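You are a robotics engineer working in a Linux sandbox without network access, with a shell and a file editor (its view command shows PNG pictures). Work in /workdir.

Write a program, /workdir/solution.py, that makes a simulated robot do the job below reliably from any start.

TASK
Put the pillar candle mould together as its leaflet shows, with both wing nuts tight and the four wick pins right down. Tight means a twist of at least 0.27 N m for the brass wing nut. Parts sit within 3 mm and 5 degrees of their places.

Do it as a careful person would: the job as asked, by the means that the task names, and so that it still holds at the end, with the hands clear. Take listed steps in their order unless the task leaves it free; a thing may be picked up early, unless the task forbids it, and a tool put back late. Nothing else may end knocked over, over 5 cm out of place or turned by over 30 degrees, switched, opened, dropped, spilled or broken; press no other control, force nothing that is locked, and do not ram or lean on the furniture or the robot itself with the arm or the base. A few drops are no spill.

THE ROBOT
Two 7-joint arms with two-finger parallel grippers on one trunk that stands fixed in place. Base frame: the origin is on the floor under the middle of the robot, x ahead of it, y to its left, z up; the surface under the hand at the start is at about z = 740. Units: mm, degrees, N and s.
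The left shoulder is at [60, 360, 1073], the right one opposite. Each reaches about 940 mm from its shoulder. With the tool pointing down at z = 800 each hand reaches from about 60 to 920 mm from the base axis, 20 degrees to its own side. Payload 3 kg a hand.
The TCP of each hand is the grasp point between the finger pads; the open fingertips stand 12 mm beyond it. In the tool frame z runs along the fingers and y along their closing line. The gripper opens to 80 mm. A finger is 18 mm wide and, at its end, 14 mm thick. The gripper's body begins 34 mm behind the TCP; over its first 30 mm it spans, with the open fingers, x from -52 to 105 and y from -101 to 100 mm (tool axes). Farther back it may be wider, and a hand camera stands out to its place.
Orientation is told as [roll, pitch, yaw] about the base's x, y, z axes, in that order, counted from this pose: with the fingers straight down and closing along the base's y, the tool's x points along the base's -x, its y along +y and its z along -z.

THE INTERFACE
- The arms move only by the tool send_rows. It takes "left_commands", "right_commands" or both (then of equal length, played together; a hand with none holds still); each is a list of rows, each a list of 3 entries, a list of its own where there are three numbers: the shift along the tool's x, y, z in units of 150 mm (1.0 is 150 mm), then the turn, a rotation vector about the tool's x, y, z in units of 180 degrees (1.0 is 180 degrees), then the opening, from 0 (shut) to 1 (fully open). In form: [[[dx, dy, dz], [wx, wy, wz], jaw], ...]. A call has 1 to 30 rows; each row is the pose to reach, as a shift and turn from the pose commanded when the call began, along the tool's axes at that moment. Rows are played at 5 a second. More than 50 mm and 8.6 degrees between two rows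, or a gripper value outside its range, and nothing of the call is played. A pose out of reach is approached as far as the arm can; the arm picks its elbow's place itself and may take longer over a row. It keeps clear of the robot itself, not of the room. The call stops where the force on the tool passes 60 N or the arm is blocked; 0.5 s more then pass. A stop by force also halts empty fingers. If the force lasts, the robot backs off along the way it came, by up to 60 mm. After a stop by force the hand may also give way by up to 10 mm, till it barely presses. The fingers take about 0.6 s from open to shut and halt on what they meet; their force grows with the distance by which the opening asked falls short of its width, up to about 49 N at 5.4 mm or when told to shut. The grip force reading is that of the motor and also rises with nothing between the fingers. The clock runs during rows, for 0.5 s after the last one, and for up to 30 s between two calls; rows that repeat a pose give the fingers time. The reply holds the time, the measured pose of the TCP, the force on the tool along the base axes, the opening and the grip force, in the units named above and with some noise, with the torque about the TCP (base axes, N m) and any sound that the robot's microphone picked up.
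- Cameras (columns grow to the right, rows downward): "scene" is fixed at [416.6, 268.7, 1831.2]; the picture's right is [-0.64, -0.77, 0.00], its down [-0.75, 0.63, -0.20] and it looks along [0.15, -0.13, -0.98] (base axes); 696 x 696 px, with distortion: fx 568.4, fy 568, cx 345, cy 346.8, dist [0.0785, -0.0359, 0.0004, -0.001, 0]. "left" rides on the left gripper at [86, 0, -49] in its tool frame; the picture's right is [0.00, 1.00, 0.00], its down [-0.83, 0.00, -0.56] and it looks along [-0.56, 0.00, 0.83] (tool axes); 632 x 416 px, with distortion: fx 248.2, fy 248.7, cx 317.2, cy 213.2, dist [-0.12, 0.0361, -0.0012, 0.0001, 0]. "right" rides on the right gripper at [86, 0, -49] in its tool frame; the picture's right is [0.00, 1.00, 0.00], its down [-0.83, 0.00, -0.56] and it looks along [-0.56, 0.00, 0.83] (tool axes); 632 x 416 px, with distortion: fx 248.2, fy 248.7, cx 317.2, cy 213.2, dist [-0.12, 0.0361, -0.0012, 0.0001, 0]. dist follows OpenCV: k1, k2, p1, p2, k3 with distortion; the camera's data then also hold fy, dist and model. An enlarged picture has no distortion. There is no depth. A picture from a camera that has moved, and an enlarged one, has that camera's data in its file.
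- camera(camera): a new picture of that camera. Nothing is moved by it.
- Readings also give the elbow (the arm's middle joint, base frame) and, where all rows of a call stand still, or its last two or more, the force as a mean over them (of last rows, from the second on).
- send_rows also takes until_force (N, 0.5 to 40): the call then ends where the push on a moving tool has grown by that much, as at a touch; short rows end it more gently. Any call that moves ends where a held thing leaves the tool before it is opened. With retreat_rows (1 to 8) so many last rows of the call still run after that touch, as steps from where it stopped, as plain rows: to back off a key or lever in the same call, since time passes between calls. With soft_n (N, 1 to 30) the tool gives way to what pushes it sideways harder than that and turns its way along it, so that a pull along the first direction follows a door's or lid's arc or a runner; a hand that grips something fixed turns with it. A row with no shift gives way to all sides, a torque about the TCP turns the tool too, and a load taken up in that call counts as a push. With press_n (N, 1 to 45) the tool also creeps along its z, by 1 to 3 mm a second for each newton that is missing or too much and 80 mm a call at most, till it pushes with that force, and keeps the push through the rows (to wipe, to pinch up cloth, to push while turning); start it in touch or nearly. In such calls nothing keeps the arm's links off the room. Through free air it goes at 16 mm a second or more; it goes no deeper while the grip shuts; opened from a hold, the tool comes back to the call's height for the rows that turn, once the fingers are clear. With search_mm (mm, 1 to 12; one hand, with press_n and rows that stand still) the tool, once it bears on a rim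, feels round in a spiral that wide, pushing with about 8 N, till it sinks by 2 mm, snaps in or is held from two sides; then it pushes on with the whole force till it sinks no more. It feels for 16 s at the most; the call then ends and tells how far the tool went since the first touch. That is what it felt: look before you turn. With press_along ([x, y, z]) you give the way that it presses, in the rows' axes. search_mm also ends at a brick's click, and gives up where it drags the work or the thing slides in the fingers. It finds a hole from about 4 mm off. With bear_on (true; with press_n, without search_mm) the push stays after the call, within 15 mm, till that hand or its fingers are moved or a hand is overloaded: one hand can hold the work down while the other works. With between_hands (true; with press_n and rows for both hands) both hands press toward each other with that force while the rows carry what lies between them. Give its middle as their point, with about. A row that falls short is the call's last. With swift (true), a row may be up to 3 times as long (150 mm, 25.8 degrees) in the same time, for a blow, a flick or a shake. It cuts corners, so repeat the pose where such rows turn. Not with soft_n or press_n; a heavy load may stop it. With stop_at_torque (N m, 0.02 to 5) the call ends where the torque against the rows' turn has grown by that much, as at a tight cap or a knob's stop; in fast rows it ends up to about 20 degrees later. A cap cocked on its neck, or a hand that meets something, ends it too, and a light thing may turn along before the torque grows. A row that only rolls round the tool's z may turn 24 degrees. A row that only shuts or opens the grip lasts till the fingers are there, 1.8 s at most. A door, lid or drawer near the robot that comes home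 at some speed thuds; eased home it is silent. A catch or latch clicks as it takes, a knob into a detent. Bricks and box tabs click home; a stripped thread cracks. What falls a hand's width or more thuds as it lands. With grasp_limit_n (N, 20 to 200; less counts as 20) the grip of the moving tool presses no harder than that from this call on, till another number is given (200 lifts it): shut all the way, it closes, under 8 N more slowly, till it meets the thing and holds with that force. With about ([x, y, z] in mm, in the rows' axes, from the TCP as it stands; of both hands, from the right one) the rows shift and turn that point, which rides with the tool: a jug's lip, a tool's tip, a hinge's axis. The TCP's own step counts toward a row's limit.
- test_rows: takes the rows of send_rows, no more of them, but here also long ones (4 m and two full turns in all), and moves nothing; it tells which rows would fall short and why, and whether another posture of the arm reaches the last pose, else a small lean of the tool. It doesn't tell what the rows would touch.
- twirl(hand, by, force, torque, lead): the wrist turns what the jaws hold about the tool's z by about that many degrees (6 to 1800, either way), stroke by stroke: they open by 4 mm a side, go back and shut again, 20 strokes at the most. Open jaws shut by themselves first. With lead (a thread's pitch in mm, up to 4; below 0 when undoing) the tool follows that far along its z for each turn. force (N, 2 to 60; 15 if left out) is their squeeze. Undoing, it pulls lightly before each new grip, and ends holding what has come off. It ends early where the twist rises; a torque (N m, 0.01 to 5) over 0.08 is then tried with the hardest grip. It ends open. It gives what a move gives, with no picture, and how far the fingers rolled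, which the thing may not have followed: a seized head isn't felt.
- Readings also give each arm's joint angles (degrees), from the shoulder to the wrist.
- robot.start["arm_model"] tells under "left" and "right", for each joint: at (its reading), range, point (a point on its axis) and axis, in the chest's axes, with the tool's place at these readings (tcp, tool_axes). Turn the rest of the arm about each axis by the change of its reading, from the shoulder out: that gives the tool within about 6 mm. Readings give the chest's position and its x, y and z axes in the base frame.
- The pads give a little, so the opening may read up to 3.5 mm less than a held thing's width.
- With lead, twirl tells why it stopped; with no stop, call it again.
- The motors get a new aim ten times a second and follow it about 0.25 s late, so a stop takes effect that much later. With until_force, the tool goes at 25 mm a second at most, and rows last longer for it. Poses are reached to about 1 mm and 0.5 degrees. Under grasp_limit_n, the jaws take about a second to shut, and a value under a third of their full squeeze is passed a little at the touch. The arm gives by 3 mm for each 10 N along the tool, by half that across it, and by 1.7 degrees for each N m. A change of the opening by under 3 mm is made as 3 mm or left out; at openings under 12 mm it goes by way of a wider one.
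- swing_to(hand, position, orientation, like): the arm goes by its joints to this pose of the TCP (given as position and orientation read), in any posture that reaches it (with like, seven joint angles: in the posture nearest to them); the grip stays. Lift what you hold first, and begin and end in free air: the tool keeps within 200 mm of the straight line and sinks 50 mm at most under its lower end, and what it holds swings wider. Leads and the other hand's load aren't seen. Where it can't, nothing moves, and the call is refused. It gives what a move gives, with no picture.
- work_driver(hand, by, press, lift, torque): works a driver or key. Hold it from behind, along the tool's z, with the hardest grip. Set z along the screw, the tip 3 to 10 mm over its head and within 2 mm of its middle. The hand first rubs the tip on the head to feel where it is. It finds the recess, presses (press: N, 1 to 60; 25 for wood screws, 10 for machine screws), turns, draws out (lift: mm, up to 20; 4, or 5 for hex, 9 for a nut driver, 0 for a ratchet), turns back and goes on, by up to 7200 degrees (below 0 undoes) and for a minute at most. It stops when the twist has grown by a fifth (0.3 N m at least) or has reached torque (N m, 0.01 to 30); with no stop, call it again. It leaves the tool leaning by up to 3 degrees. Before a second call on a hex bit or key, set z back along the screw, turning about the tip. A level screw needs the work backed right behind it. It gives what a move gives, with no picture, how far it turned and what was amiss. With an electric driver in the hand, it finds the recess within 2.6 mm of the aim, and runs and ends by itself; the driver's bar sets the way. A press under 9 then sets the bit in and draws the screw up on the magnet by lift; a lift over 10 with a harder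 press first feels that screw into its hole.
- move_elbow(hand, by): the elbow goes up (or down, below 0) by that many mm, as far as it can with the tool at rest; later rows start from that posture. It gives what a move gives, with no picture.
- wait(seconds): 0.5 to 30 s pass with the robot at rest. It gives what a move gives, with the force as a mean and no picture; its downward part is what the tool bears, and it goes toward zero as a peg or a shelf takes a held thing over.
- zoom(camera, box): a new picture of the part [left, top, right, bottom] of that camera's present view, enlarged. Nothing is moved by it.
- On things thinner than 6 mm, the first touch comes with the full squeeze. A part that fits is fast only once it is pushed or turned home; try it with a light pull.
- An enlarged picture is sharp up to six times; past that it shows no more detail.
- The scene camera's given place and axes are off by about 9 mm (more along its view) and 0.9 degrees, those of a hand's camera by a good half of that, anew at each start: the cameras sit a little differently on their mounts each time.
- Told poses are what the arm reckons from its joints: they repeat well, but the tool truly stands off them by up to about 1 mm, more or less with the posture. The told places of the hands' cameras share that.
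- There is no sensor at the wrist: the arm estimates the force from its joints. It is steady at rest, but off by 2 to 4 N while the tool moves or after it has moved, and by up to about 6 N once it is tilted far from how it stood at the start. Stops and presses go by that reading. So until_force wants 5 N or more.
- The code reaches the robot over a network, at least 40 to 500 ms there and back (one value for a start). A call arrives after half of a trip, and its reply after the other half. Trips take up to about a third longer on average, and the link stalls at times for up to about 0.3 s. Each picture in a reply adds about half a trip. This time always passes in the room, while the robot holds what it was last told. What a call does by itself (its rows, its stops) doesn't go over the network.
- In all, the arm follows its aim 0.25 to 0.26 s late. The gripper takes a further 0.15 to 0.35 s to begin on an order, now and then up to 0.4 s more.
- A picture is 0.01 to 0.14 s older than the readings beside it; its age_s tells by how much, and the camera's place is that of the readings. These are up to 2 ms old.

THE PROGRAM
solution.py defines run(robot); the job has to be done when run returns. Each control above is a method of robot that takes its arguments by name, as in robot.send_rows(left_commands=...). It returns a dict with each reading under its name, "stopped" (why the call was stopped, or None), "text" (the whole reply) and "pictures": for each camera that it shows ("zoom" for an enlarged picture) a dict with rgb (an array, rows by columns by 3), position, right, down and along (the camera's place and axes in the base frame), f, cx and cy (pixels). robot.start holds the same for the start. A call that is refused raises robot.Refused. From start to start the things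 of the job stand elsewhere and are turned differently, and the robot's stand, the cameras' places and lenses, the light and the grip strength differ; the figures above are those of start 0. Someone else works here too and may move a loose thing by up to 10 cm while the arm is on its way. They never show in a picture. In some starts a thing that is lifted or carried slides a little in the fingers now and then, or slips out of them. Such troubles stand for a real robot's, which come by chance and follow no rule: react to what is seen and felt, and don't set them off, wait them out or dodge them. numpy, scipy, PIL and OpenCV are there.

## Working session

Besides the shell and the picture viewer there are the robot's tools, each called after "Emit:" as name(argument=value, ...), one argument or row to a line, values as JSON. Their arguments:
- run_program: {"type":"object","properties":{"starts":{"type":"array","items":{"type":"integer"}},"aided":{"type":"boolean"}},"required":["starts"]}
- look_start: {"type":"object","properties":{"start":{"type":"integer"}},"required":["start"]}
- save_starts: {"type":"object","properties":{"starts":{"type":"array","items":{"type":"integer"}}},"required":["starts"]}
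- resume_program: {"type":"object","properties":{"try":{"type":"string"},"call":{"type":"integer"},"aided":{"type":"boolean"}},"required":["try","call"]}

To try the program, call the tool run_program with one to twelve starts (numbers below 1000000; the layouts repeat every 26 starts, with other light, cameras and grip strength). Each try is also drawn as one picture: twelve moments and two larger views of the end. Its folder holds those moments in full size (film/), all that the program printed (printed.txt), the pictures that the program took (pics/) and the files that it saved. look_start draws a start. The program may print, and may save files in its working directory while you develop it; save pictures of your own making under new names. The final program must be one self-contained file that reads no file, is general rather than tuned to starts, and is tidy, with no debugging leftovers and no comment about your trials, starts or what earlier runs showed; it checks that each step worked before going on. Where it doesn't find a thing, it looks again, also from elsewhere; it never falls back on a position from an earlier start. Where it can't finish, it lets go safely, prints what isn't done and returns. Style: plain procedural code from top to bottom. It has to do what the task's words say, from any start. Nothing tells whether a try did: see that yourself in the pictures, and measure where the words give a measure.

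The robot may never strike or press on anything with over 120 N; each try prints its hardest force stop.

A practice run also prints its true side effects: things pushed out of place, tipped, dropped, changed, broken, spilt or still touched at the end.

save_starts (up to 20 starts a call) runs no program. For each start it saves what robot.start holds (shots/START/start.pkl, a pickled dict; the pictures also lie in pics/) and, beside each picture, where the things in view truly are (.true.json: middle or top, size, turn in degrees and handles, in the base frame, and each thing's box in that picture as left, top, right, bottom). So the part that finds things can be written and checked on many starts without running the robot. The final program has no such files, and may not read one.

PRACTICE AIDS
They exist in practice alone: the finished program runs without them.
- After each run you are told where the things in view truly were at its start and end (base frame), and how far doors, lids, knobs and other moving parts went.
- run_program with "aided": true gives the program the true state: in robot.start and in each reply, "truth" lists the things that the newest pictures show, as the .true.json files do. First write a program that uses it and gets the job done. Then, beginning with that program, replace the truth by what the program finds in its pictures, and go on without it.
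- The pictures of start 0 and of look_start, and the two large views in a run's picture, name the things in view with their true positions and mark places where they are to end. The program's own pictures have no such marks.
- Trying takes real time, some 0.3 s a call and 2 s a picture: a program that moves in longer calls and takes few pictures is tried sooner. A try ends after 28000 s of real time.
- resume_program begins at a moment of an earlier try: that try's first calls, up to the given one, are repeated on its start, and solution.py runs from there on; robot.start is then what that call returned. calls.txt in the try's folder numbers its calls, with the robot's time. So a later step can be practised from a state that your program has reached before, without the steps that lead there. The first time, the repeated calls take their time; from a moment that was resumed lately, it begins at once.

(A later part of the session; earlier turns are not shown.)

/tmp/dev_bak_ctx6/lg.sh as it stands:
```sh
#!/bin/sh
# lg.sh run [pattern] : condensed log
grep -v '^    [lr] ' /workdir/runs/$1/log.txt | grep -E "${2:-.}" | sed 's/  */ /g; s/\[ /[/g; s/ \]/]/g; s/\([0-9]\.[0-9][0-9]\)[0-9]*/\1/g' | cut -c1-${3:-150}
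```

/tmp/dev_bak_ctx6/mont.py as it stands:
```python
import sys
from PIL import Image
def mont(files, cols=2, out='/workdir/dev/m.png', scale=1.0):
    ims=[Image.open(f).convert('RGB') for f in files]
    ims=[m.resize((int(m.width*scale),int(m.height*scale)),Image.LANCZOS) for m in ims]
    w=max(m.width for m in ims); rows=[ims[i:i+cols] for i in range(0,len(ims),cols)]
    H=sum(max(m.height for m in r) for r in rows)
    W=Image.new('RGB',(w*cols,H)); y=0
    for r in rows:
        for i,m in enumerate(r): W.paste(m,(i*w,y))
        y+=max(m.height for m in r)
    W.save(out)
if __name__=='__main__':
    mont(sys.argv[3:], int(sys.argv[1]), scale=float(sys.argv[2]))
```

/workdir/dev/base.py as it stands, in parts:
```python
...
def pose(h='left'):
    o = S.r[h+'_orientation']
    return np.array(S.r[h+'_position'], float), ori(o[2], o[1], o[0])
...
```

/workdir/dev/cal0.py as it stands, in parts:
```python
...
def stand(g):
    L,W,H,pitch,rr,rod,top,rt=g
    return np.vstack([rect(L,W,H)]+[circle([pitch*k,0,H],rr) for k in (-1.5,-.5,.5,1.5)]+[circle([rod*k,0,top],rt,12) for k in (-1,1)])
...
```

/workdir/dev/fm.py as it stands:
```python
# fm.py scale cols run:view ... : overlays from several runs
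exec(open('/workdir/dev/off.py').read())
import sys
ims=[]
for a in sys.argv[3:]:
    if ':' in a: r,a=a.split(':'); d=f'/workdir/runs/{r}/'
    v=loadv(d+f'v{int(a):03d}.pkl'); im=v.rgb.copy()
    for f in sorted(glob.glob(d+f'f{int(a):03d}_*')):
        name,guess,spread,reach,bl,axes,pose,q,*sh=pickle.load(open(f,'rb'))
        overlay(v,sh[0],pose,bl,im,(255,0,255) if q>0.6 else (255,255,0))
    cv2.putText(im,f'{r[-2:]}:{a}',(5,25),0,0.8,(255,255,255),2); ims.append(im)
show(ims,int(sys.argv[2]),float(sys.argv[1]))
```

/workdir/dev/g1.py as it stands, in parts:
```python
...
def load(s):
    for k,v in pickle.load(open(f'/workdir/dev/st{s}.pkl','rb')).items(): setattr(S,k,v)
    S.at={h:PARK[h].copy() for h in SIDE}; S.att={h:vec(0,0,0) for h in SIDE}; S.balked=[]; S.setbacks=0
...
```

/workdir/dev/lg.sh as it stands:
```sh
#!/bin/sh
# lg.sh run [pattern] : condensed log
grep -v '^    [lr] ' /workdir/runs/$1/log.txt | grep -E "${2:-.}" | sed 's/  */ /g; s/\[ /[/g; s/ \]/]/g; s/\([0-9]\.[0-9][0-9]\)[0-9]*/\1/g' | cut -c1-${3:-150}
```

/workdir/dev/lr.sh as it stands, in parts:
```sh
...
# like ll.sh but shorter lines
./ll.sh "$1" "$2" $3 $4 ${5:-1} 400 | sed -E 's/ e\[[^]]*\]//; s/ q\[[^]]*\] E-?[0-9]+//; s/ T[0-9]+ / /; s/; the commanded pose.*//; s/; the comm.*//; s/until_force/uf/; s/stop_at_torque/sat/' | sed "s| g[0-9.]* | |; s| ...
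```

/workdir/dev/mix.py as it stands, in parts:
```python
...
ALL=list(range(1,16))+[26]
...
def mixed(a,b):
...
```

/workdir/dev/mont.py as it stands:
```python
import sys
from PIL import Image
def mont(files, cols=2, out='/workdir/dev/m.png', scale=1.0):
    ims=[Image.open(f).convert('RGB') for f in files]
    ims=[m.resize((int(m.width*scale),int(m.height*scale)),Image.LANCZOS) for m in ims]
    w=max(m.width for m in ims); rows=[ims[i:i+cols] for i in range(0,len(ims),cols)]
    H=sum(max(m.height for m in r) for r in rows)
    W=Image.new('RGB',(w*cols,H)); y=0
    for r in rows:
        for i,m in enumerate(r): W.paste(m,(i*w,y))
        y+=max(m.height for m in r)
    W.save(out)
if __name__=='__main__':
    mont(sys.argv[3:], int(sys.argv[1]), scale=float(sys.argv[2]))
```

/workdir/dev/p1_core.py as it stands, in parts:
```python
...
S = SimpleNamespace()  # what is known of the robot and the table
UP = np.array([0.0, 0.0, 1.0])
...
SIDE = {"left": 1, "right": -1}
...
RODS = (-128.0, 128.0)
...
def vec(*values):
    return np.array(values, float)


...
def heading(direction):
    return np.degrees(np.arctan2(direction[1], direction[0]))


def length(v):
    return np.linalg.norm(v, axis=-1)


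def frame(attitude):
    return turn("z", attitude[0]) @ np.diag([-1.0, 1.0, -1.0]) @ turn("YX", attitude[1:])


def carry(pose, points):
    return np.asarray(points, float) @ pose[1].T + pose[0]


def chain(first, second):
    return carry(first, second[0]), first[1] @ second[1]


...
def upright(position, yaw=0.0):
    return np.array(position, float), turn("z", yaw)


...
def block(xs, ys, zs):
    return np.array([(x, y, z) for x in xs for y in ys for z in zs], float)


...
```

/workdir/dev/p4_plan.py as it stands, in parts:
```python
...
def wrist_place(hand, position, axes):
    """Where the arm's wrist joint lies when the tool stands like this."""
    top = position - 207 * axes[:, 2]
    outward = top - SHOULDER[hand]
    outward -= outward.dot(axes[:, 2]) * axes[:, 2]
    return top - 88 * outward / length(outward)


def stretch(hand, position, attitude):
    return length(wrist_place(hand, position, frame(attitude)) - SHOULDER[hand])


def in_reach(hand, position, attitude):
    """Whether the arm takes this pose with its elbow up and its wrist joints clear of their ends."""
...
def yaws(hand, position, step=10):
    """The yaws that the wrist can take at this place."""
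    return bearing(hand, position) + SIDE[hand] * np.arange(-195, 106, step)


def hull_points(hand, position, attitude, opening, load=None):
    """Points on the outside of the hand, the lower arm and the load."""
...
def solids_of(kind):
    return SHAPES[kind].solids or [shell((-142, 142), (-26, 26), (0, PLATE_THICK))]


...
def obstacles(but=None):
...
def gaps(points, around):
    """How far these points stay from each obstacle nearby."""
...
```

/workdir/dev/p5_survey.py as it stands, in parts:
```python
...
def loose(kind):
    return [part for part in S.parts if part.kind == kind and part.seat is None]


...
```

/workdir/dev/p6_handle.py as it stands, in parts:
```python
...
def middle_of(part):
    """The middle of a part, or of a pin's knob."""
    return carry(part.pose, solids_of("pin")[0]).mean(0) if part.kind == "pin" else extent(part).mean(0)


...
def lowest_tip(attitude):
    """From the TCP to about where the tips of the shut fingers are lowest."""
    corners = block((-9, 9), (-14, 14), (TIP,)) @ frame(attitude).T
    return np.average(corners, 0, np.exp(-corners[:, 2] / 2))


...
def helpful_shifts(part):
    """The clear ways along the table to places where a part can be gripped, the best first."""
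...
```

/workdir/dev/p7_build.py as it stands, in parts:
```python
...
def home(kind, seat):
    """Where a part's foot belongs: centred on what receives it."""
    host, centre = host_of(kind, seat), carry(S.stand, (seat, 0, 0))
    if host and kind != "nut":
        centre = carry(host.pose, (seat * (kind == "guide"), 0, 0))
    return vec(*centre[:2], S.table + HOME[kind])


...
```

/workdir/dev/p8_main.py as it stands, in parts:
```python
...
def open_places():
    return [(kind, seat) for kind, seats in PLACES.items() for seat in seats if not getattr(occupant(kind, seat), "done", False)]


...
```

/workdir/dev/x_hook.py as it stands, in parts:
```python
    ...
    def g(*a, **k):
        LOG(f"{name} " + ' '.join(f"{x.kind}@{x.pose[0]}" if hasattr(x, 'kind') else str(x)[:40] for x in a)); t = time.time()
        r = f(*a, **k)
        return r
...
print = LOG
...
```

```bash
cd /workdir/dev; cat > g3.py <<'E'
import sys; sys.argv=['',1,0]; exec(open('/workdir/dev/mix.py').read().split("if __name__=='__main__':\n  for i in range(N)")[0])
def names(part):
    n=['leaf','nl1','nl2','a1','a2','a3','a4','a5','wall','stand','holder','rest','rest','rest','rod','rod']
    for p in S.parts:
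        if p is not part: n+=[p.kind+('*' if p.seat is not None else '')]*len(solids_of(p.kind))
    return n
for a,b,kind,xy in [(15,7,'plug',(957,391)),(15,12,'guide',(906,65)),(4,11,'guide',(900,-35)),(1,26,'plug',(961,442)),(6,12,'guide',(888,-12)),(12,4,'plug',(981,347))]:
    mixed(a,b); part=min(loose(kind),key=lambda p:length(p.pose[0][:2]-xy))
    for k,seat in open_places():
        if k==kind and seat==81: break
        p=[q for q in loose(k) if q is not part][0]; p.seat,p.done,p.pose=seat,True,(home(k,seat),S.stand[1])
    around=obstacles(part); nm=names(part); res=[]
    top = vec(*middle_of(part)[:2], S.table+(17 if kind=='plug' else 15))
    for hand in SIDE:
        for att in block(yaws(hand,top,8),(0,9,-9,15,-15,22,-22,29,-29,36,-36,44,52,60),(0,9,-9,15,-15,22,-22,29,-29,36,-36)):
            p=top-lowest_tip(att); st=stretch(hand,p,att)
            if st>725: continue
            pts=hull_points(hand,p,att,0); near = length(around[:, :2] - pts[0, :2]) < 420 + around[:, 4:6].max(1); g=gaps(pts,around); gm=min(g.min(),pts[:,2].min()-S.table)
            res.append((max(st-716,0)*2+max(.5-gm,0),hand[0],np.round(att).tolist(),round(st),round(gm),nm[np.nonzero(near)[0][g.argmin()]] if gm==g.min() else 'table',bool(in_reach(hand,p,att))))
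    res.sort(key=lambda x:(x[0],-x[4])); print(a,b,kind,sum(r[0]==0 for r in res),[r[1:] for r in res[:3]],[s[:2].round().tolist() for s in helpful_shifts(part)[:4]])
E
python3 g3.py
```

```text
15 7 plug 0 [('l', [-193.0, 52.0, -15.0], 717, -3, 'tube', False), ('l', [-185.0, 52.0, -22.0], 716, -5, 'tube', False), ('l', [-161.0, 44.0, -36.0], 716, -6, 'leaf', False)] [[-120.0, 50.0]]
15 12 guide 0 [('l', [-214.0, 44.0, 29.0], 715, -14, 'holder', False), ('l', [-206.0, 44.0, 22.0], 717, -15, 'leaf', False), ('l', [-126.0, 44.0, -36.0], 721, -8, 'holder', False)] []
4 11 guide 0 [('r', [208.0, 60.0, -36.0], 716, -3, 'table', True), ('r', [200.0, 60.0, -29.0], 717, -2, 'pin', False), ('r', [200.0, 60.0, 29.0], 716, -4, 'pin', True)] [[-100.0, 83.0], [-130.0, 9.0], [-121.0, 48.0], [-69.0, 110.0]]
1 26 plug 0 [('l', [-158.0, 60.0, -36.0], 719, -6, 'tube', False), ('l', [-166.0, 60.0, -29.0], 720, -8, 'tube', False), ('l', [-174.0, 60.0, -15.0], 723, -3, 'tube', False)] [[-79.0, 11.0], [-71.0, -38.0], [-128.0, -23.0], [-40.0, 5.0]]
6 12 guide 0 [('r', [202.0, 60.0, -29.0], 718, -5, 'a2', False), ('r', [210.0, 60.0, -36.0], 717, -7, 'a2', False), ('r', [194.0, 60.0, -22.0], 719, -6, 'pin', False)] [[-108.0, 72.0], [-50.0, 63.0], [-33.0, 22.0], [-25.0, 31.0]]
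12 4 plug 0 [] [[-124.0, 39.0]]
```

```bash
cd /workdir/dev; cat > g4.py <<'E'
import sys; sys.argv=['',1,0]; exec(open('/workdir/dev/mix.py').read().split("if __name__=='__main__':\n  for i in range(N)")[0])
R=[]
for a in ALL:
    for b in ALL:
        mixed(a,b); p=home('nut',128)+45*UP; R.append((round(stretch('right',p,(90,0,0))),a,b))
print(sorted(R)[-14:], sorted(r for r in R if r[1]==r[2])[-5:])
E
python3 g4.py; ./lg.sh 049_start9 "===|REST|ARM|Setback|fit plug|insert|set_down" 90 | awk '/=== tube/{exit} 1' | head -70
```

```text
[(708, 7, 12), (708, 10, 11), (711, 5, 11), (712, 9, 11), (717, 3, 12), (717, 10, 12), (718, 5, 12), (718, 14, 11), (721, 12, 11), (726, 2, 11), (726, 9, 12), (728, 14, 12), (729, 12, 12), (737, 2, 12)] [(647, 3, 3), (648, 5, 5), (649, 14, 14), (677, 11, 11), (729, 12, 12)]
=== plug -81.0 t139.8 T166
 fit plug v25 q0.91 n149 d[-0.68 0.94 -0.03] r[0.04 0.05 0.81]
insert plug@[433.04 365.67 735.87] -81.0 -74.97
 fit plug v26 q0.91 n81 d[0.79 -0.03 -0.09] r[0.08 -0.03 -0.11]
ARM [-0.51 -0.14 -0.] 0.83
REST plug -0.07 [-0.3 0.2 2.2]
 fit plug v27 q0.92 n135 d[0.6 -0.48 -0.19] r[0.39 0.08 -0.04]
=== plug -27.0 t169.9 T205
 fit plug v28 q0.95 n153 d[-0.58 0.71 -0.06] r[0.06 0.02 0.6]
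insert plug@[453.39 288.07 735.84] -27.0 -73.89
 fit plug v29 q0.87 n85 d[0.26 0.14 -0.22] r[0.18 -0.17 -0.12]
ARM [-0.57 0.3 0.] 0.83
REST plug 1.89 [-1.9 -1.6 2.]
 fit plug v30 q0.92 n87 d[0.76 -0.08 -0.34] r[0. 0.27 -0.1]
ARM [-0.98 0.08 -0.] 0.78
REST plug 2.02 [-1.8 0.2 3.4]
 fit plug v31 q0.92 n85 d[0.69 -0.08 -0.34] r[0.1 0.05 -0.15]
ARM [-0.91 -0.01 -0.] 0.78
REST plug 1.93 [-0.5 0.3 2.]
 fit plug v32 q0.93 n87 d[1.1 0.29 -0.53] r[0.09 0.11 -0.08]
ARM [-0.66 0.37 -0.] 0.80
REST plug 2.10 [-0.8 0. 3.1]
 fit plug v33 q0.90 n87 d[1.01 0.23 -0.93] r[0.07 0.07 -0.09]
ARM [-0.39 0.18 -0.] 0.70
REST plug 1.81 [-1.5 0.5 3.8]
 fit plug v34 q0.90 n88 d[0.87 0.41 -0.53] r[0.01 0.24 -0.11]
ARM [-0.8 0.26 -0.] 0.8
REST plug 1.52 [0.4 0.4 1.6]
 fit plug v35 q0.91 n87 d[0.68 0.38 -0.44] r[0.11 0.02 -0.12]
ARM [-0.46 0.33 -0.] 0.75
REST plug 1.88 [-0.1 -0.1 2.7]
 fit plug v36 q0.91 n87 d[0.61 0.23 -0.51] r[0.08 -0.02 -0.13]
ARM [-0.79 0.39 -0.] 0.90
REST plug 3.69 [-1.5 -0.4 2.9]
 fit plug v37 q0.89 n86 d[0.43 0.22 -0.29] r[0.14 0.16 -0.11]
ARM [-0.39 0.1 -0.] 0.82
REST plug 1.64 [-0.7 0.2 2.6]
 fit plug v38 q0.92 n86 d[0.81 0.28 -0.45] r[0.02 -0.06 -0.1]
ARM [-0.69 0.1 -0.] 0.84
REST plug 1.89 [-0.8 0.3 3.3]
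Setback: the plug does not go into its place
set_down plug@[657.99 177.42 760.09]
 fit plug v39 q0.85 n86 d[0.42 -0.05 -1.13] r[-0.51 -0.45 0.]
 fit plug v40 q0.91 n95 d[0.66 -0.97 -0.01] r[0.51 0.3 0.06]
=== plug -27.0 t313.6 T397
 fit plug v49 q0.92 n153 d[-0.79 0.23 -0.01] r[0.05 -0.04 1.03]
insert plug@[499. 259.99 735.89] -27.0 88.12
 fit plug v50 q0.82 n85 d[-0.67 0.21 0.61] r[-0.34 -0.82 -0.05]
ARM [0.4 -0.12 -0.] 0.86
REST plug 1.43 [-0.7 0.2 2.5]
 fit plug v51 q0.86 n85 d[1.37 -0. -0.84] r[-0.42 0.82 0.05]
ARM [0.41 -0.34 -0.] 0.79
REST plug 1.56 [-0.9 0.3 3.2]
 fit plug v52 q0.85 n82 d[-0.23 0.35 -0.18] r[-0.09 -0.9 0.07]
ARM [0.52 -0.14 -0.] 0.85
REST plug 0.43 [0.2 -0.1 0.7]
 fit plug v53 q0.82 n138 d[0.49 -0.01 0.19] r[1.19 -0.27 0.06]
=== plug 27.0 t367.0 T464
 fit plug v54 q0.91 n148 d[0.08 0.57 0.] r[0.05 0.03 0.37]
insert plug@[668.74 363.62 735.9] 27.0 -96.67
 fit plug v55 q0.92 n86 d[0.52 -0.09 -0.26] r[0.05 -0. -0.11]
ARM [0.18 -0.02 -0.] 0.83
REST plug 1.22 [-1.3 0.4 2.3]
 fit plug v56 q0.92 n83 d[0.7 -0.04 -0.41] r[0.25 -0.16 -0.06]
ARM [0.05 0.2 -0.] 0.84
REST plug 1.91 [-0.9 -0.3 2.1]
 fit plug v57 q0.93 n86 d[0.87 0.07 -0.25] r[0.03 0.06 -0.13]
ARM [-0. -0.01 -0.] 0.87
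REST plug 2.45 [-0.1 0.6 2.6]
 fit plug v58 q0.95 n85 d[0.67 0.08 -0.8] r[-0.05 0.01 -0.11]
```

```bash
cd /workdir/dev; for d in ../runs/04[289]_*; do echo -n "$(basename $d): "; grep -E "^(insert plug|REST plug)" $d/log.txt | awk '/^insert/{printf "| "} /^REST/{printf "%.1f ",$3}'; echo; done | cut -c1-330
```

```text
042_start10: 
042_start11: 
042_start13: 
042_start14: 
042_start2: | -0.0 | -0.3 | -0.5 | -0.3 
042_start3: 
042_start5: 
042_start7: | -0.2 | 0.1 | 0.4 | 1.9 1.3 2.2 1.8 1.9 2.2 2.1 2.2 0.9 
048_start1: | 0.1 | | | | | 
048_start10: | 0.1 | | 1.5 1.4 0.5 | 0.4 
048_start11: | -0.0 | 0.1 | -0.0 | 0.3 
048_start12: | | 0.1 | 0.5 | 0.0 
048_start13: | | 0.4 | 0.6 | 0.5 | 0.3 
048_start14: | -0.5 | | 0.1 | -0.0 | 0.5 
048_start15: | -0.0 | -0.3 | -0.5 | -0.2 
048_start2: | -0.4 | -0.2 | -0.2 | -0.2 
048_start3: | | 0.2 | 0.0 | -0.2 | 
048_start4: | -0.4 | 1.4 1.4 -0.2 | -0.5 | 0.2 
048_start5: | 0.5 | -0.2 | | 0.2 | -0.3 
048_start6: | -0.0 | | -0.4 | 0.1 | 1.7 0.4 
049_start0: | 0.4 | -0.1 | 0.0 | | 0.1 
049_start1: | 0.2 | | 0.1 | 0.6 | 0.1 
049_start10: | 0.2 | 0.3 | | -0.3 
049_start11: | 0.0 | -0.1 | -0.0 | 0.4 
049_start13: | | 0.2 | | 0.2 | 
049_start15: | -0.1 | 0.1 | -0.3 | -0.3 
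049_start2: | -0.5 | -0.3 | -0.6 | -0.3 
049_start3: | -0.1 | 0.2 | -0.1 | -0.2 
049_start5: | 0.4 | | 0.2 | 0.0 
049_start6: | -0.0 | | -0.4 | -0.4 
049_start8: | 1.9 0.8 | 1.5 0.7 | 0.2 | 0.4 
049_start9: | -0.1 | 1.9 2.0 1.9 2.1 1.8 1.5 1.9 3.7 1.6 1.9 | 1.4 1.6 0.4 | 1.2 1.9 2.5 2.1 0.1 | 2.1 1.8 2.1 2.1 1.6 1.6 2.4 2.3 2.1 2.0 | 2.1 1.8 2.2 2.1 2.2 2.2 2.6 2.4 2.0 1.9 | 2.0 1.1 2.3 2.3 2.2 1.5 2.3 2.2 3.9 2.2 | 2.1 1.9 2.1 2.5 2.1 1.9 2.6 2.6 2.2 2.2 | 0.9 
```

```bash
cd /workdir/dev; for d in ../runs/042_start7 ../runs/049_*; do echo -n "$(basename $d): "; grep -B1 -E "^REST plug" $d/log.txt | grep -E "^    l" | sed -E 's/.* a\[ *(-?[0-9]+)\.?[0-9]* +(-?[0-9.]+) +(-?[0-9.]+) *\].* o([0-9.]+) g([0-9.]+).*/\1,\2,\3,o\4/' | awk 'NR<=8{printf "%s  ",$0}'; echo; done | cut -c1-250; grep -E "^(insert plug|REST plug|  fit plug)" ../runs/049_start9/log.txt | sed -n '58,66p' | cut -c1-100; python3 fm.py 0.7 3 049_start9:29 30 32 53 64 65
```

```text
042_start7: -59,0.4,0.5,o35.4  -64,-0.5,0.,o35.1  -68,-0.1,0.,o36.1  53,-0.2,0.6,o35.1  53,0.3,0.4,o35.1  52,-0.3,0.5,o35.1  53,-0.,1.,o35.1  53,0.,1.,o35.1  
049_start0: -75,0.1,-0.2,o32.7  -74,-0.1,0.,o34.0  -79,-0.,-0.1,o33.8  54,-0.2,-0.1,o32.9  
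049_start1: -71,-0.4,0.1,o38.8  -123,-0.1,-0.1,o38.8  -103,0.,-0.1,o37.4  60,-0.2,0.2,o38.8  
049_start10: -75,0.1,-0.2,o36.1  -68,-0.1,-0.2,o36.9  67,0.,0.,o37.2  
049_start11: -95,-0.1,0.4,o38.1  -63,0.1,0.1,o39.2  -62,-0.1,0.2,o38.6  65,9.8,0.3,o38.1  
049_start13: -115,0.5,0.6,o33.0  -90,-0.6,-0.3,o32.8  
049_start15: -117,0.,0.,o37.8  -68,0.,0.1,o38.4  64,-0.5,0.2,o38.6  -48,-10.5,-0.1,o38.1  
049_start2: 47,-10.1,-0.4,o35.7  66,0.,-0.4,o35.7  67,0.,0.4,o36.2  68,9.8,0.1,o34.7  
049_start3: -72,-0.3,0.2,o41.1  -76,0.,-0.3,o41.0  -87,-0.,0.1,o41.2  58,-0.,0.5,o40.6  
049_start5: -119,-0.1,-0.3,o37.8  -112,-10.2,0.2,o37.4  62,-0.7,0.2,o38.1  
049_start6: -66,-0.4,0.,o30.3  -111,-9.4,0.4,o31.3  58,19.8,-0.1,o31.3  
049_start8: -69,-0.2,-0.1,o38.7  -69,-0.3,-0.2,o38.7  63,-0.,0.2,o39.0  63,-0.2,0.,o39.0  59,-0.1,0.1,o39.3  61,9.3,0.2,o39.0  
049_start9: -75,-0.2,-0.1,o39.7  -73,0.3,-0.1,o40.6  -73,0.3,-0.1,o40.6  -74,-0.2,-0.1,o40.6  -73,0.3,-0.1,o40.6  -73,0.3,0.,o40.6  -73,-0.2,-0.1,o40.6  -73,-0.1,-0.6,o40.6  
  fit plug v64 q0.90 n84 d[ 0.59  0.27 -0.35] r[-0.19 -0.12  0.26]
REST plug 2.1421071219200485 [-1.6 -0.8  2.7]
  fit plug v65 q0.93 n86 d[ 0.75  0.15 -0.45] r[-0.21 -0.08  0.25]
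REST plug 2.119767502807008 [-0.4 -0.4  3.2]
  fit plug v66 q0.93 n86 d[ 0.54  0.18 -0.71] r[0.06 0.08 0.29]
REST plug 1.5515893284849653 [ 0.4 -1.6  1.4]
  fit plug v67 q0.93 n86 d[ 0.72  0.27 -0.58] r[0.13 0.07 0.27]
REST plug 1.565486178194078 [-0.8 -0.8  0.4]
  fit plug v68 q0.90 n84 d[ 0.77  0.26 -0.75] r[ 0.05 -0.01  0.24]
```

View /workdir/dev/m.png

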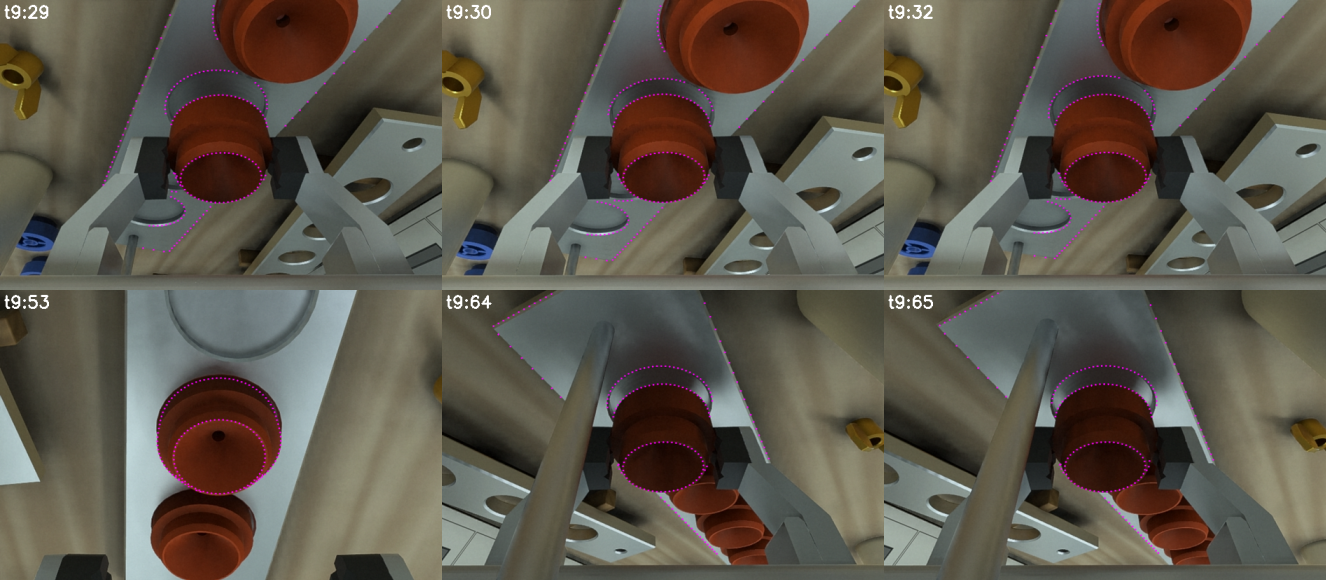

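```bash
cd /workdir/dev; for s in 8 3 10 13; do grep -B3 -E "(Setback|While).*fell short" ../runs/049_start$s/log.txt | sed -E 's/ +/ /g; s/\{.(left|right) joints.*//; s/ F\[[^]]*\] Tz[-0-9.]*//; s/ g[0-9.]* / /; s/ T[0-9]+ c[0-9]+//' | cut -c1-170 | head -24; echo; done
```

```text
 r 3r e[0.24 0.03 0.26] p[ 836.9 -172.6 895.1] a[116.6 15.2 0. ] o79.5 q[ 7 61 18 51 -33 69 -88] E-8 t1113.0 
 r 2r e[-0.23 -0.08 0.06] p[ 808.3 -179.5 894.9] a[116.5 14.8 0.2] o79.5 q[ 3 52 19 67 -34 62 -84] E-23 t1114.0 
 r 21r e[-6.19 26.96 -0.04] p[ 810.7 -193.9 894.8] a[61.4 15. 0.1] o79.5 q[ 12 72 10 26 -20 92 -43] E28 t1116.2 {'right hand out of reach, approached as far as the arm ca
Setback: the arm stopped on its way: fell short

DROP tube 6 7
 l 9r e[0.13 0.07 0.67] p[680.5 460. 861.2] a[ -6.3 -29.9 -0.2] o53.4 q[-15 27 12 123 53 0 -66] E6 t605.9 
 l 3r e[ 0.73 2.57 12.07] p[681.1 462.5 812.6] a[ -6.2 -30.5 -1. ] o0.0 q[-24 37 23 118 60 -8 -78] E36 t607.7 
Setback: the arm stopped on its way: fell short
--
 l pause {'the left forearm leant on something, up to 46 N': '', 'hardest press of base, trunk or arm so far': '47 N'}
 l 3r e[ 0. -0.1 -0.2] p[828.9 467.2 765.7] a[ 51.1 -30.4 1.3] o64.0 q[ 18 64 -30 81 6 19 53] E-101 t829.0 
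 l 8r e[ -3.3 0.1 -13.5] p[825.6 467.4 887.3] a[ 50.4 -29.8 0.1] o64.0 q[ 21 50 -33 88 4 27 49] E-101 t831.3 
Setback: the arm stopped on its way: fell short
--
 l 3r e[ 0.13 -0.34 -0.22] p[773.4 20.6 874.6] a[-158.8 15.2 -0.1] o80.0 q[ 17 53 14 69 -29 50 -115] E21 t1464.1 
 l 2r e[-0.33 0.17 0.18] p[755.1 29.6 875. ] a[-158.7 15.2 -0.1] o80.0 q[ 16 49 14 77 -30 47 -114] E25 t1465.2 
 l 21r e[ -8.03 -11.9 -0.55] p[760. 46.4 874.3] a[-69.4 15.1 -0.2] o80.0 q[ 26 73 0 27 -10 90 -41] E-22 t1468.3 {'left hand out of reach, approached as far as the arm can
Setback: the arm stopped on its way: fell short

examine pin@[667.64 61.06 872.03] [740. -56. 763.5]
 l 5r e[-0.47 -0.42 -0.01] p[ 739.4 37. 1019.9] a[48.8 15.1 0.1] o80.2 q[22 47 -1 54 15 83 67] E16 t1898.5 
 l 21r e[25.42 71.76 -0.41] p[ 733.9 24. 1019.5] a[24.3 15. 0.1] o80.2 q[ 22 62 2 26 9 100 49] E50 t1900.1 {'left hand out of reach, approached as far as the arm can': 'r
Setback: the arm stopped on its way: fell short
--
 l 8r e[-0.22 -0.01 0.01] p[ 553.7 518.2 1023.5] a[122.4 -0. -0.1] o80.2 q[ 69 39 -96 125 43 67 73] E-190 t2200.6 
 l 21r e[0.63 0.43 0.03] p[ 651.5 176.4 1023.4] a[-33.3 9.1 0. ] o80.2 q[ 143 -41 -109 95 -39 82 8] E140 t2207.2 
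 l 14r e[-27.47 104.37 1.01] p[ 686.5 57.9 1024.5] a[-87.8 12.2 -0.3] o80.2 q[163 -67 -93 73 -74 103 -31] E164 t2209.6 {'left hand out of reach, approached as far as the 
Setback: the arm stopped on its way: fell short
--
 l 6r e[-0.37 0.16 -0.06] p[707.2 -60.1 979.6] a[-136.1 15. 0.1] o80.2 q[ 23 48 20 63 -31 71 -87] E17 t2758.6 
 l 2r e[ 0.6 -0.52 0.04] p[706.5 -59.7 979.7] a[-136.1 15. 0.1] o80.2 q[ 23 47 20 63 -31 71 -87] E17 t2759.8 
 l 21r e[ -8.98 -10.86 0.24] p[708.9 -50.9 979.9] a[-77.5 10.7 -0. ] o80.2 q[ 31 66 13 25 -19 96 -41] E-17 t2762.3 {'left hand out of reach, approached as far as the arm 
Setback: the arm stopped on its way: fell short
--
 l 6r e[-1.91 0.96 -0.1 ] p[745.2 42.6 977.4] a[18.6 15.2 0.1] o80.2 q[ 26 65 -17 27 25 99 38] E13 t3282.2 
 l 4r e[-0.21 -0.74 -0.49] p[746.9 40.9 875. ] a[18.5 15.3 0. ] o80.2 q[ 27 65 -11 42 20 84 35] E3 t3283.8 
 l 6r e[ -1.82 0.26 -12.61] p[745.2 41.6 978.8] a[18.5 15. 0.2] o80.2 q[24 65 -7 26 16 99 39] E15 t3285.9 {'left hand out of reach, approached as far as the arm can': 'ro
Setback: the arm stopped on its way: fell short

 l 7r e[-0.2 1. 0. ] p[ 539.8 381. 1080. ] a[ 0. 15.1 -0.1] o80.1 q[ 77 -13 -75 117 -11 81 7] E65 t912.9 
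 l 6r e[ 0. -0.7 0.5] p[ 750. 379.3 1080.5] a[-0. 10. 0.] o80.1 q[ 145 -46 -123 63 -35 96 14] E82 t915.8 
 l 9r e[11.1 78.8 0.4] p[ 711.1 108.8 1080.4] a[-15.4 10.1 0.2] o80.1 q[163 -65 -93 58 -61 108 29] E140 t918.8 {'left hand out of reach, approached as far as the arm can'
Setback: the arm stopped on its way: fell short
```

```bash
cd /workdir/dev; grep -h -o -E "'the (left|right) [a-z ]*leant on[^']*'" ../runs/04*/log.txt | sort | uniq -c; grep -l "leant on" ../runs/04*/log.txt; n=$(grep -n "leant on" ../runs/049_start3/log.txt | head -1 | cut -d: -f1); sed -n "$((n-9)),$((n+1))p" ../runs/049_start3/log.txt | sed -E 's/ +/ /g; s/\{?.(left|right) joints allow[^]]*\]//; s/ Tz[-0-9.]*//; s/ g[0-9.]* / /; s/ T[0-9]+ c[0-9]+//' | cut -c1-330; ./lg.sh 049_start3 "===|Setback|DROP|EXAMINE|STRAY|pick|set_down|While|Stopped" 80 | tail -50
```

```text
      2 'the left forearm leant on something, up to 16 N'
      1 'the left forearm leant on something, up to 18 N'
      1 'the left forearm leant on something, up to 20 N'
      1 'the left forearm leant on something, up to 21 N'
      2 'the left forearm leant on something, up to 45 N'
      1 'the left forearm leant on something, up to 46 N'
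      1 'the left forearm leant on something, up to 48 N'
      1 'the left forearm leant on something, up to 6 N'
      1 'the left forearm leant on something, up to 67 N'
      1 'the left wrist leant on something, up to 41 N'
      1 'the left wrist leant on something, up to 66 N'
      1 'the left wrist leant on something, up to 9 N'
../runs/049_start3/log.txt
../runs/049_start5/log.txt
pick tube@[860.04 513.91 752.96] namespace(hand='left', position=array([8
 l 2r e[ 0.18 -0.3 -0.14] p[820.2 483.3 853.7] a[84. -0. 0.1] F[ 1.4 -0.7 0.2] o56.0 q[ 3 58 -20 63 20 61 66] E-40 t816.1 }
 l 2r e[ 0.18 -0.2 -0.24] p[820.2 483.4 853.6] a[84. -0. 0.1] F[ 1.4 -0.7 0.1] o56.0 q[ 3 58 -20 63 20 61 66] E-40 t817.2 }
 l 6r e[0.35 0.93 0.06] p[822.6 469.9 853.9] a[50.6 0. 0.1] F[ 1.4 -0.8 -0.7] o56.0 q[ 1 57 -15 63 14 61 36] E-29 t819.1 }
 l 5r e[ 0.15 -0.17 0.26] p[822.4 468.8 854.1] a[ 50.8 -29.8 -0.1] F[ 0.9 -2. 1. ] o56.0 q[ 21 53 -33 88 4 25 50] E-105 t820.8 }
 l 2r e[-0.22 -0.01 0.06] p[823. 469.1 853.9] a[ 50.9 -30.3 0.1] F[ 0.7 -2.1 1.3] o56.0 q[ 21 53 -33 88 4 24 51] E-106 t821.9 }
 l 2r e[-0.52 -0.01 -0.16] p[822.7 469.1 821.7] a[ 50.3 -29.9 -0.1] F[1.5 0.7 1.1] o56.0 q[ 20 56 -32 87 5 22 51] E-105 t823.0 }
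 fit tube v116 q0.80 n164 d[-0.12 -0.79 -0.22] r[-0.55 0.24 -0.09]
 l 2r e[-0.03 0.34 -0.32] p[823. 468.7 776.9] a[ 50.3 -29.9 0. ] F[ 1. -1.6 2.5] o56.0 q[ 18 62 -30 84 5 20 52] E-104 t824.4 }
 l 5r e[ 5.87 -1.06 13.68] p[828.9 467.3 765.9] a[ 51. -30.5 1.2] F[-0.2 -0.9 -0.2] o56.0 q[ 18 64 -30 81 6 19 53] E-101 t826.3 {'until_force': 10} , 'the left forearm leant on something, up to 48 N': '', 'hardest press of base, trunk or arm so far': '47 N'}
Setback: the fingers do not get down to the tube
STRAY [860. 520. 778.8] 0.80
STRAY [584. 548. 858.8] 0.54
STRAY [828. 480. 810.8] 0.53
STRAY [628. -388. 762.8] 0.48
STRAY [704. -172. 746.8] 0.42
STRAY [552. -156. 754.8] 0.41
EXAMINE nut 0.31 [633.31 586.96 801.86] 87.31
EXAMINE nut 0.47 [643.33 -409.36 743.97] 83.85
EXAMINE nut 0.39 [687.89 -177.24 761.58] 34.85
STRAY [780. 520. 858.8] 0.61
STRAY [836. 508. 826.8] 0.60
STRAY [620. 544. 794.8] 0.54
STRAY [624. -388. 770.8] 0.50
STRAY [588. 508. 858.8] 0.45
STRAY [552. -160. 746.8] 0.40
EXAMINE nut 0.33 [822.27 571.67 873.16] 112.62
EXAMINE nut 0.5 [897.33 564.51 781.85] 75.38
EXAMINE nut 0.37 [898.08 569.22 779.79] 76.20
EXAMINE nut 0.29 [642.12 583.66 746.44] 108.65
Setback: a nut is nowhere to be seen
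EXAMINE nut 0.0 [781.95 274.55 880.3] 79.52
STRAY [800. 32. 738.8] 0.39
STRAY [768. 72. 786.8] 0.32
STRAY [708. 124. 850.8] 0.28
STRAY [796. 184. 738.8] 0.28
STRAY [800. 116. 738.8] 0.22
STRAY [772. 156. 826.8] 0.20
EXAMINE nut 0.18 [802.17 33.96 739.21] 96.71
EXAMINE nut 0.45 [798.77 40.76 743.62] 79.64
EXAMINE nut 0.48 [773.6 76.85 793.55] 155.84
STRAY [864. 520. 778.8] 0.77
STRAY [584. 548. 858.8] 0.53
STRAY [828. 480. 810.8] 0.52
STRAY [624. -380. 770.8] 0.48
STRAY [628. 524. 778.8] 0.44
STRAY [708. -180. 738.8] 0.43
EXAMINE nut 0.45 [897. 569.1 775.29] 86.66
EXAMINE nut 0.30 [628.53 590.46 808.12] 98.55
EXAMINE nut 0.26 [818.83 573.73 777.55] 76.52
STRAY [836. 508. 826.8] 0.61
STRAY [780. 520. 858.8] 0.59
STRAY [620. 544. 794.8] 0.54
STRAY [628. -388. 770.8] 0.50
STRAY [588. 508. 858.8] 0.44
STRAY [552. -156. 754.8] 0.38
EXAMINE nut 0.50 [892.23 571.25 783.82] 97.28
EXAMINE nut 0.43 [898.27 595.91 774.57] 98.64
EXAMINE nut 0.0 [745.74 518.59 885.07] 90.74
EXAMINE nut 0.32 [635.56 577.34 788.25] 99.21
Setback: a nut is nowhere to be seen
```

```bash
cd /workdir/dev; ls ../runs/049_start3/film ../runs/049_start5/film; for s in 3 5; do grep "leant on" ../runs/049_start$s/log.txt | grep -v pause | sed -E 's/ +/ /g; s/\{?.(left|right) joints allow[^]]*\]//; s/ Tz[-0-9.]*//; s/ g[0-9.]* / /; s/ T[0-9]+ c[0-9]+//; s/.hardest.*//' | cut -c1-230; done
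```

```text
../runs/049_start3/film:
00_0s.png
01_78s.png
02_143s.png
03_284s.png
04_558s.png
05_766s.png
06_1053s.png
07_1305s.png
08_1804s.png
09_2491s.png
10_2770s.png
11_3170s.png

../runs/049_start5/film:
00_0s.png
01_52s.png
02_110s.png
03_194s.png
04_303s.png
05_474s.png
06_762s.png
07_943s.png
08_1164s.png
09_1435s.png
10_1769s.png
11_2120s.png
 l 5r e[ 5.87 -1.06 13.68] p[828.9 467.3 765.9] a[ 51. -30.5 1.2] F[-0.2 -0.9 -0.2] o56.0 q[ 18 64 -30 81 6 19 53] E-101 t826.3 {'until_force': 10} , 'the left forearm leant on something, up to 48 N': '', 
 l 3r e[ 0. -0.1 -0.2] p[828.9 467.2 765.7] a[ 51.1 -30.4 1.3] F[ 0.1 -0.9 -0.3] o64.0 q[ 18 64 -30 81 6 19 53] E-101 t829.0 , 'the left forearm leant on something, up to 45 N': '', 
 l 8r e[ -3.3 0.1 -13.5] p[825.6 467.4 887.3] a[ 50.4 -29.8 0.1] F[0.2 0. 1. ] o64.0 q[ 21 50 -33 88 4 27 49] E-101 t831.3 , 'the left forearm leant on something, up to 45 N': '', 
 l 10r e[ 5.51 -0.45 14.78] p[729.7 508.9 781. ] a[-142.3 30.9 -0.8] F[-0.4 -1.3 0.7] o57.4 q[ 15 49 -24 109 25 -2 -165] E-106 t283.2 {'until_force': 10} stopped in row 10 (left hand): the arm was blocked (forearm on something ou 
 l 3r e[-0.3 -0.1 -0.8] p[730.3 508.6 780.6] a[-142.5 30.7 -0.7] F[ 0.4 -1.6 0.3] o65.6 q[ 15 49 -24 109 25 -1 -165] E-105 t286.0 , 'the left forearm leant on something, up to 16 N': '', 
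 l 8r e[-0.3 1.1 -2. ] p[730.3 509.8 915.8] a[-142.5 30.6 -0.6] F[ 0.5 -0.3 -1.5] o65.6 q[ 26 34 -38 115 20 10 -163] E-109 t288.3 , 'the left forearm leant on something, up to 6 N': '', 
 l 10r e[0.83 1.98 5.63] p[724.8 511.4 771.9] a[ 37.8 -30.4 0.1] F[ 0.4 -0.8 -1.4] o59.4 q[ 30 59 -37 103 70 8 -17] E-170 t349.7 {'until_force': 10} , 'the left wrist leant on something, up to 41 N': '', 
 l 3r e[ 2.2 -0.7 0.2] p[727. 510.7 772.1] a[ 37.9 -30.4 0.3] F[-0.9 -1.2 -2.3] o36.7 q[ 30 59 -37 103 70 8 -16] E-170 t351.4 {'grasp_limit_n': 200} stopped in row 3 (left hand): the arm was blocked (hand on something outsid , 'th
 l 4r e[ 0.7 -0.5 -1.24] p[725.5 510.9 822. ] a[ 37.9 -30.2 0.2] F[ 0.8 0.1 -1.1] o36.5 q[ 34 54 -43 107 65 12 -12] E-175 t353.8 , 'the left wrist leant on something, up to 9 N': '', 
 l 6r e[ 1.87 -0.77 2.13] p[527. 496.7 764.3] a[-28.1 49.7 -0.1] F[ 0.2 0.4 -1.4] o38.1 q[ 42 65 -53 105 20 74 -50] E-229 t562.4 {'until_force': 8} , 'the left forearm leant on something, up to 20 N': '', 
 l 3r e[ 0.6 0. -0.1] p[527.6 496.7 764.2] a[-27.9 49.7 0.1] F[ 0.6 0.4 -1.4] o50.2 q[ 42 65 -53 104 20 75 -50] E-228 t564.2 , 'the left forearm leant on something, up to 21 N': '', 
 l 4r e[-1.6 0.6 -2.3] p[525.4 497.3 822. ] a[-27.9 50. 0.3] F[-0.7 1. -0.9] o50.2 q[ 45 59 -58 107 17 79 -52] E-228 t565.7 , 'the left forearm leant on something, up to 18 N': '', 
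```

```bash
cd /workdir/dev; grep -m1 "blocked (forearm" ../runs/049_start5/log.txt | cut -c200-330; grep -n "283\.\|349\.\|562\." ../runs/049_start5/calls.txt | head; python3 mont.py 2 0.9 ../runs/049_start5/film/04_303s.png ../runs/049_start3/film/05_766s.png; python3 - <<'E'
exec(open('/workdir/dev/off.py').read())
d=pickle.load(open('/workdir/runs/049_start5/plug.state','rb')); print(d['stand'][0],heading(d['stand'][1][:,0]),[(p.kind,p.pose[0][:2].round().tolist()) for p in d['parts'] if p.kind in('tube','plug')])
print(pickle.load(open('/workdir/shots/5/start.pkl','rb'))['arm_model']['left'])
E
```

```text
in row 10 (left hand): the arm was blocked (forearm on something ou {"left joints allow a turn about the tool's z of": [120.0, -320
155:155 283.2 s send_rows
193:193 349.7 s send_rows
313:313 562.4 s send_rows
720:720 1283.1 s send_rows
721:721 1283.3 s zoom
[609.03 251.42 747.8 ] -87.85795154106928 [('plug', [620.0, 561.0]), ('plug', [395.0, 387.0]), ('plug', [485.0, 429.0]), ('plug', [724.0, 509.0]), ('tube', [492.0, 328.0]), ('tube', [410.0, 581.0]), ('tube', [694.0, 603.0]), ('tube', [815.0, 557.0])]
{'at': [3.5, -20.5, 5.87, 131.8, 2.2, 68.64, 8.15], 'range': [[-164.0, 164.0], [-99.0, 99.0], [-164.0, 164.0], [6.0, 174.0], [-164.0, 164.0], [-33.0, 179.0], [-209.0, 119.0]], 'point': [[60.0, 360.0, 0.0], [60.0, 360.0, 0.0], [-50.5, 366.8, 296.0], [25.8, 353.6, 324.7], [409.0, 295.2, 261.5], [409.0, 295.2, 261.5], [496.0, 282.7, 154.5]], 'axis': [[0.0, 0.0, -1.0], [0.061, 0.9981, 0.0], [0.3495, -0.0214, -0.9367], [0.1564, 0.987, 0.0358], [-0.9217, 0.1328, 0.3646], [0.1427, 0.9898, 0.0001], [0.0004, -0.0002, 1.0]], 'slides': [False, False, False, False, False, False, False], 'tcp': [496.0, 282.7, 54.5], 'tool_axes': [[-1.0, 0.0009, 0.0004], [0.0009, 1.0, 0.0002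], [-0.0004, 0.0002, -1.0]]}
```

View /workdir/dev/m.png

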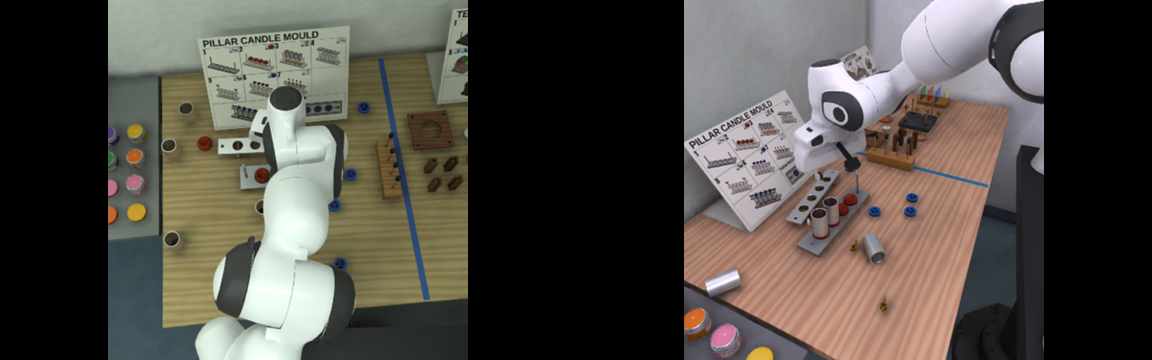

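```bash
cd /workdir/dev; cat > fk.py <<'E'
exec(open('/workdir/dev/off.py').read())
def fk(s,hand,q):
    st=pickle.load(open(f'/workdir/shots/{s}/start.pkl','rb')); m=st['arm_model'][hand]; T=upright(st['chest position']); out=[]
    for i in range(7):
        p,a=vec(*m['point'][i]),vec(*m['axis'][i]); out.append((carry(T,p),T[1]@a))
        R=Rotation.from_rotvec(a*(q[i]-m['at'][i]),degrees=True).as_matrix(); T=chain(T,(p-R@p,R))
    return out,carry(T,m['tcp'])
if __name__=='__main__':
  for s,state,q,p,att in [(3,'tube',[18,64,-30,81,6,19,53],(828.9,467.3,765.9),(51,-30.5,1.2)),(5,'plug',[15,49,-24,109,25,-2,-165],(729.7,508.9,781),(-142.3,30.9,-.8)),(5,'plug',[30,59,-37,103,70,8,-17],(724.8,511.4,771.9),(37.8,-30.4,0)),(5,'plate',[42,65,-53,105,20,74,-50],(527,496.7,764.3),(-28.1,49.7,0))]:
    d=pickle.load(open(f'/workdir/runs/049_start{s}/{state}.state','rb')); J,tcp=fk(s,'left',q); w=J[5][0]+p-tcp
    A=np.array([np.cross(J[5][1],J[4][1]),J[5][1],J[4][1]])
    print('tcp err',tcp-p,'wrist',w,'model',wrist_place('left',vec(*p),frame(att)),'table',round(d['table']),'ax6',J[5][1],'ax5',J[4][1])
    for x in RODS: print('   rod',carry(d['stand'],(x,0,113)),'in link5',A@(carry(d['stand'],(x,0,113))-w))
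  print(pickle.load(open('/workdir/shots/5/start.pkl','rb'))['arm_model']['right'])
E
python3 fk.py
```

```text
tcp err [10.11 -7.74 10.58] wrist [672.48 401.45 913.64] model [676.61 403.75 918.75] table 731 ax6 [-0.02  0.92  0.39] ax5 [-0.64 -0.31  0.7 ]
   rod [701.4  305.1  843.72] in link5 [   2.96 -116.53  -37.66]
   rod [669.01  51.16 843.71] in link5 [  37.94 -349.76   61.94]
tcp err [10.93 -1.33 12.8 ] wrist [568.53 421.13 910.92] model [564.09 450.77 921.67] table 748 ax6 [-0.4   0.91  0.11] ax5 [-0.41 -0.29  0.87]
   rod [604.24 379.33 860.8 ] in link5 [ -8.03 -57.95 -45.96]
   rod [613.81 123.51 860.8 ] in link5 [ -78.21 -294.04   23.89]
tcp err [ 5.08 -7.12  0.57] wrist [597.45 384.22 906.74] model [561.66 452.02 914.92] table 748 ax6 [-0.77  0.62 -0.15] ax5 [-0.47 -0.4   0.78]
   rod [604.24 379.33 860.8 ] in link5 [-28.19  -1.35 -37.2 ]
   rod [613.81 123.51 860.8 ] in link5 [-197.38 -166.16   61.57]
tcp err [ 3.8   2.69 -2.25] wrist [599.37 378.64 941.48] model [601.25 397.72 952.14] table 748 ax6 [-0.14  0.8   0.59] ax5 [-0.52 -0.57  0.64]
   rod [604.41 378.72 860.61] in link5 [-36.11 -48.28 -54.15]
   rod [613.78 122.89 860.56] in link5 [  27.33 -253.15   85.66]
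{'at': [16.74, -12.14, 6.77, 129.57, 1.62, 62.57, 22.57], 'range': [[-164.0, 164.0], [-99.0, 99.0], [-164.0, 164.0], [6.0, 174.0], [-164.0, 164.0], [-33.0, 179.0], [-209.0, 119.0]], 'point': [[60.0, -360.0, 0.0], [60.0, -360.0, 0.0], [-3.6, -379.1, 308.9], [70.3, -346.7, 326.2], [418.9, -199.0, 222.0], [418.9, -199.0, 222.0], [500.0, -165.1, 114.9]], 'axis': [[0.0, 0.0, 1.0], [-0.288, 0.9576, 0.0], [-0.2014, -0.0606, 0.9776], [-0.3964, 0.9177, -0.0248], [0.8187, 0.3412, -0.4618], [-0.3845, 0.9231, 0.0003], [-0.0013, -0.0002, -1.0]], 'slides': [False, False, False, False, False, False, False], 'tcp': [499.9, -165.2, 14.9], 'tool_axes': [[-1.0, -0.0008, 0.0013], [-0.0008, 1.0, -0.0002], [-0.0013, -0.0002, -1.0]]}
```

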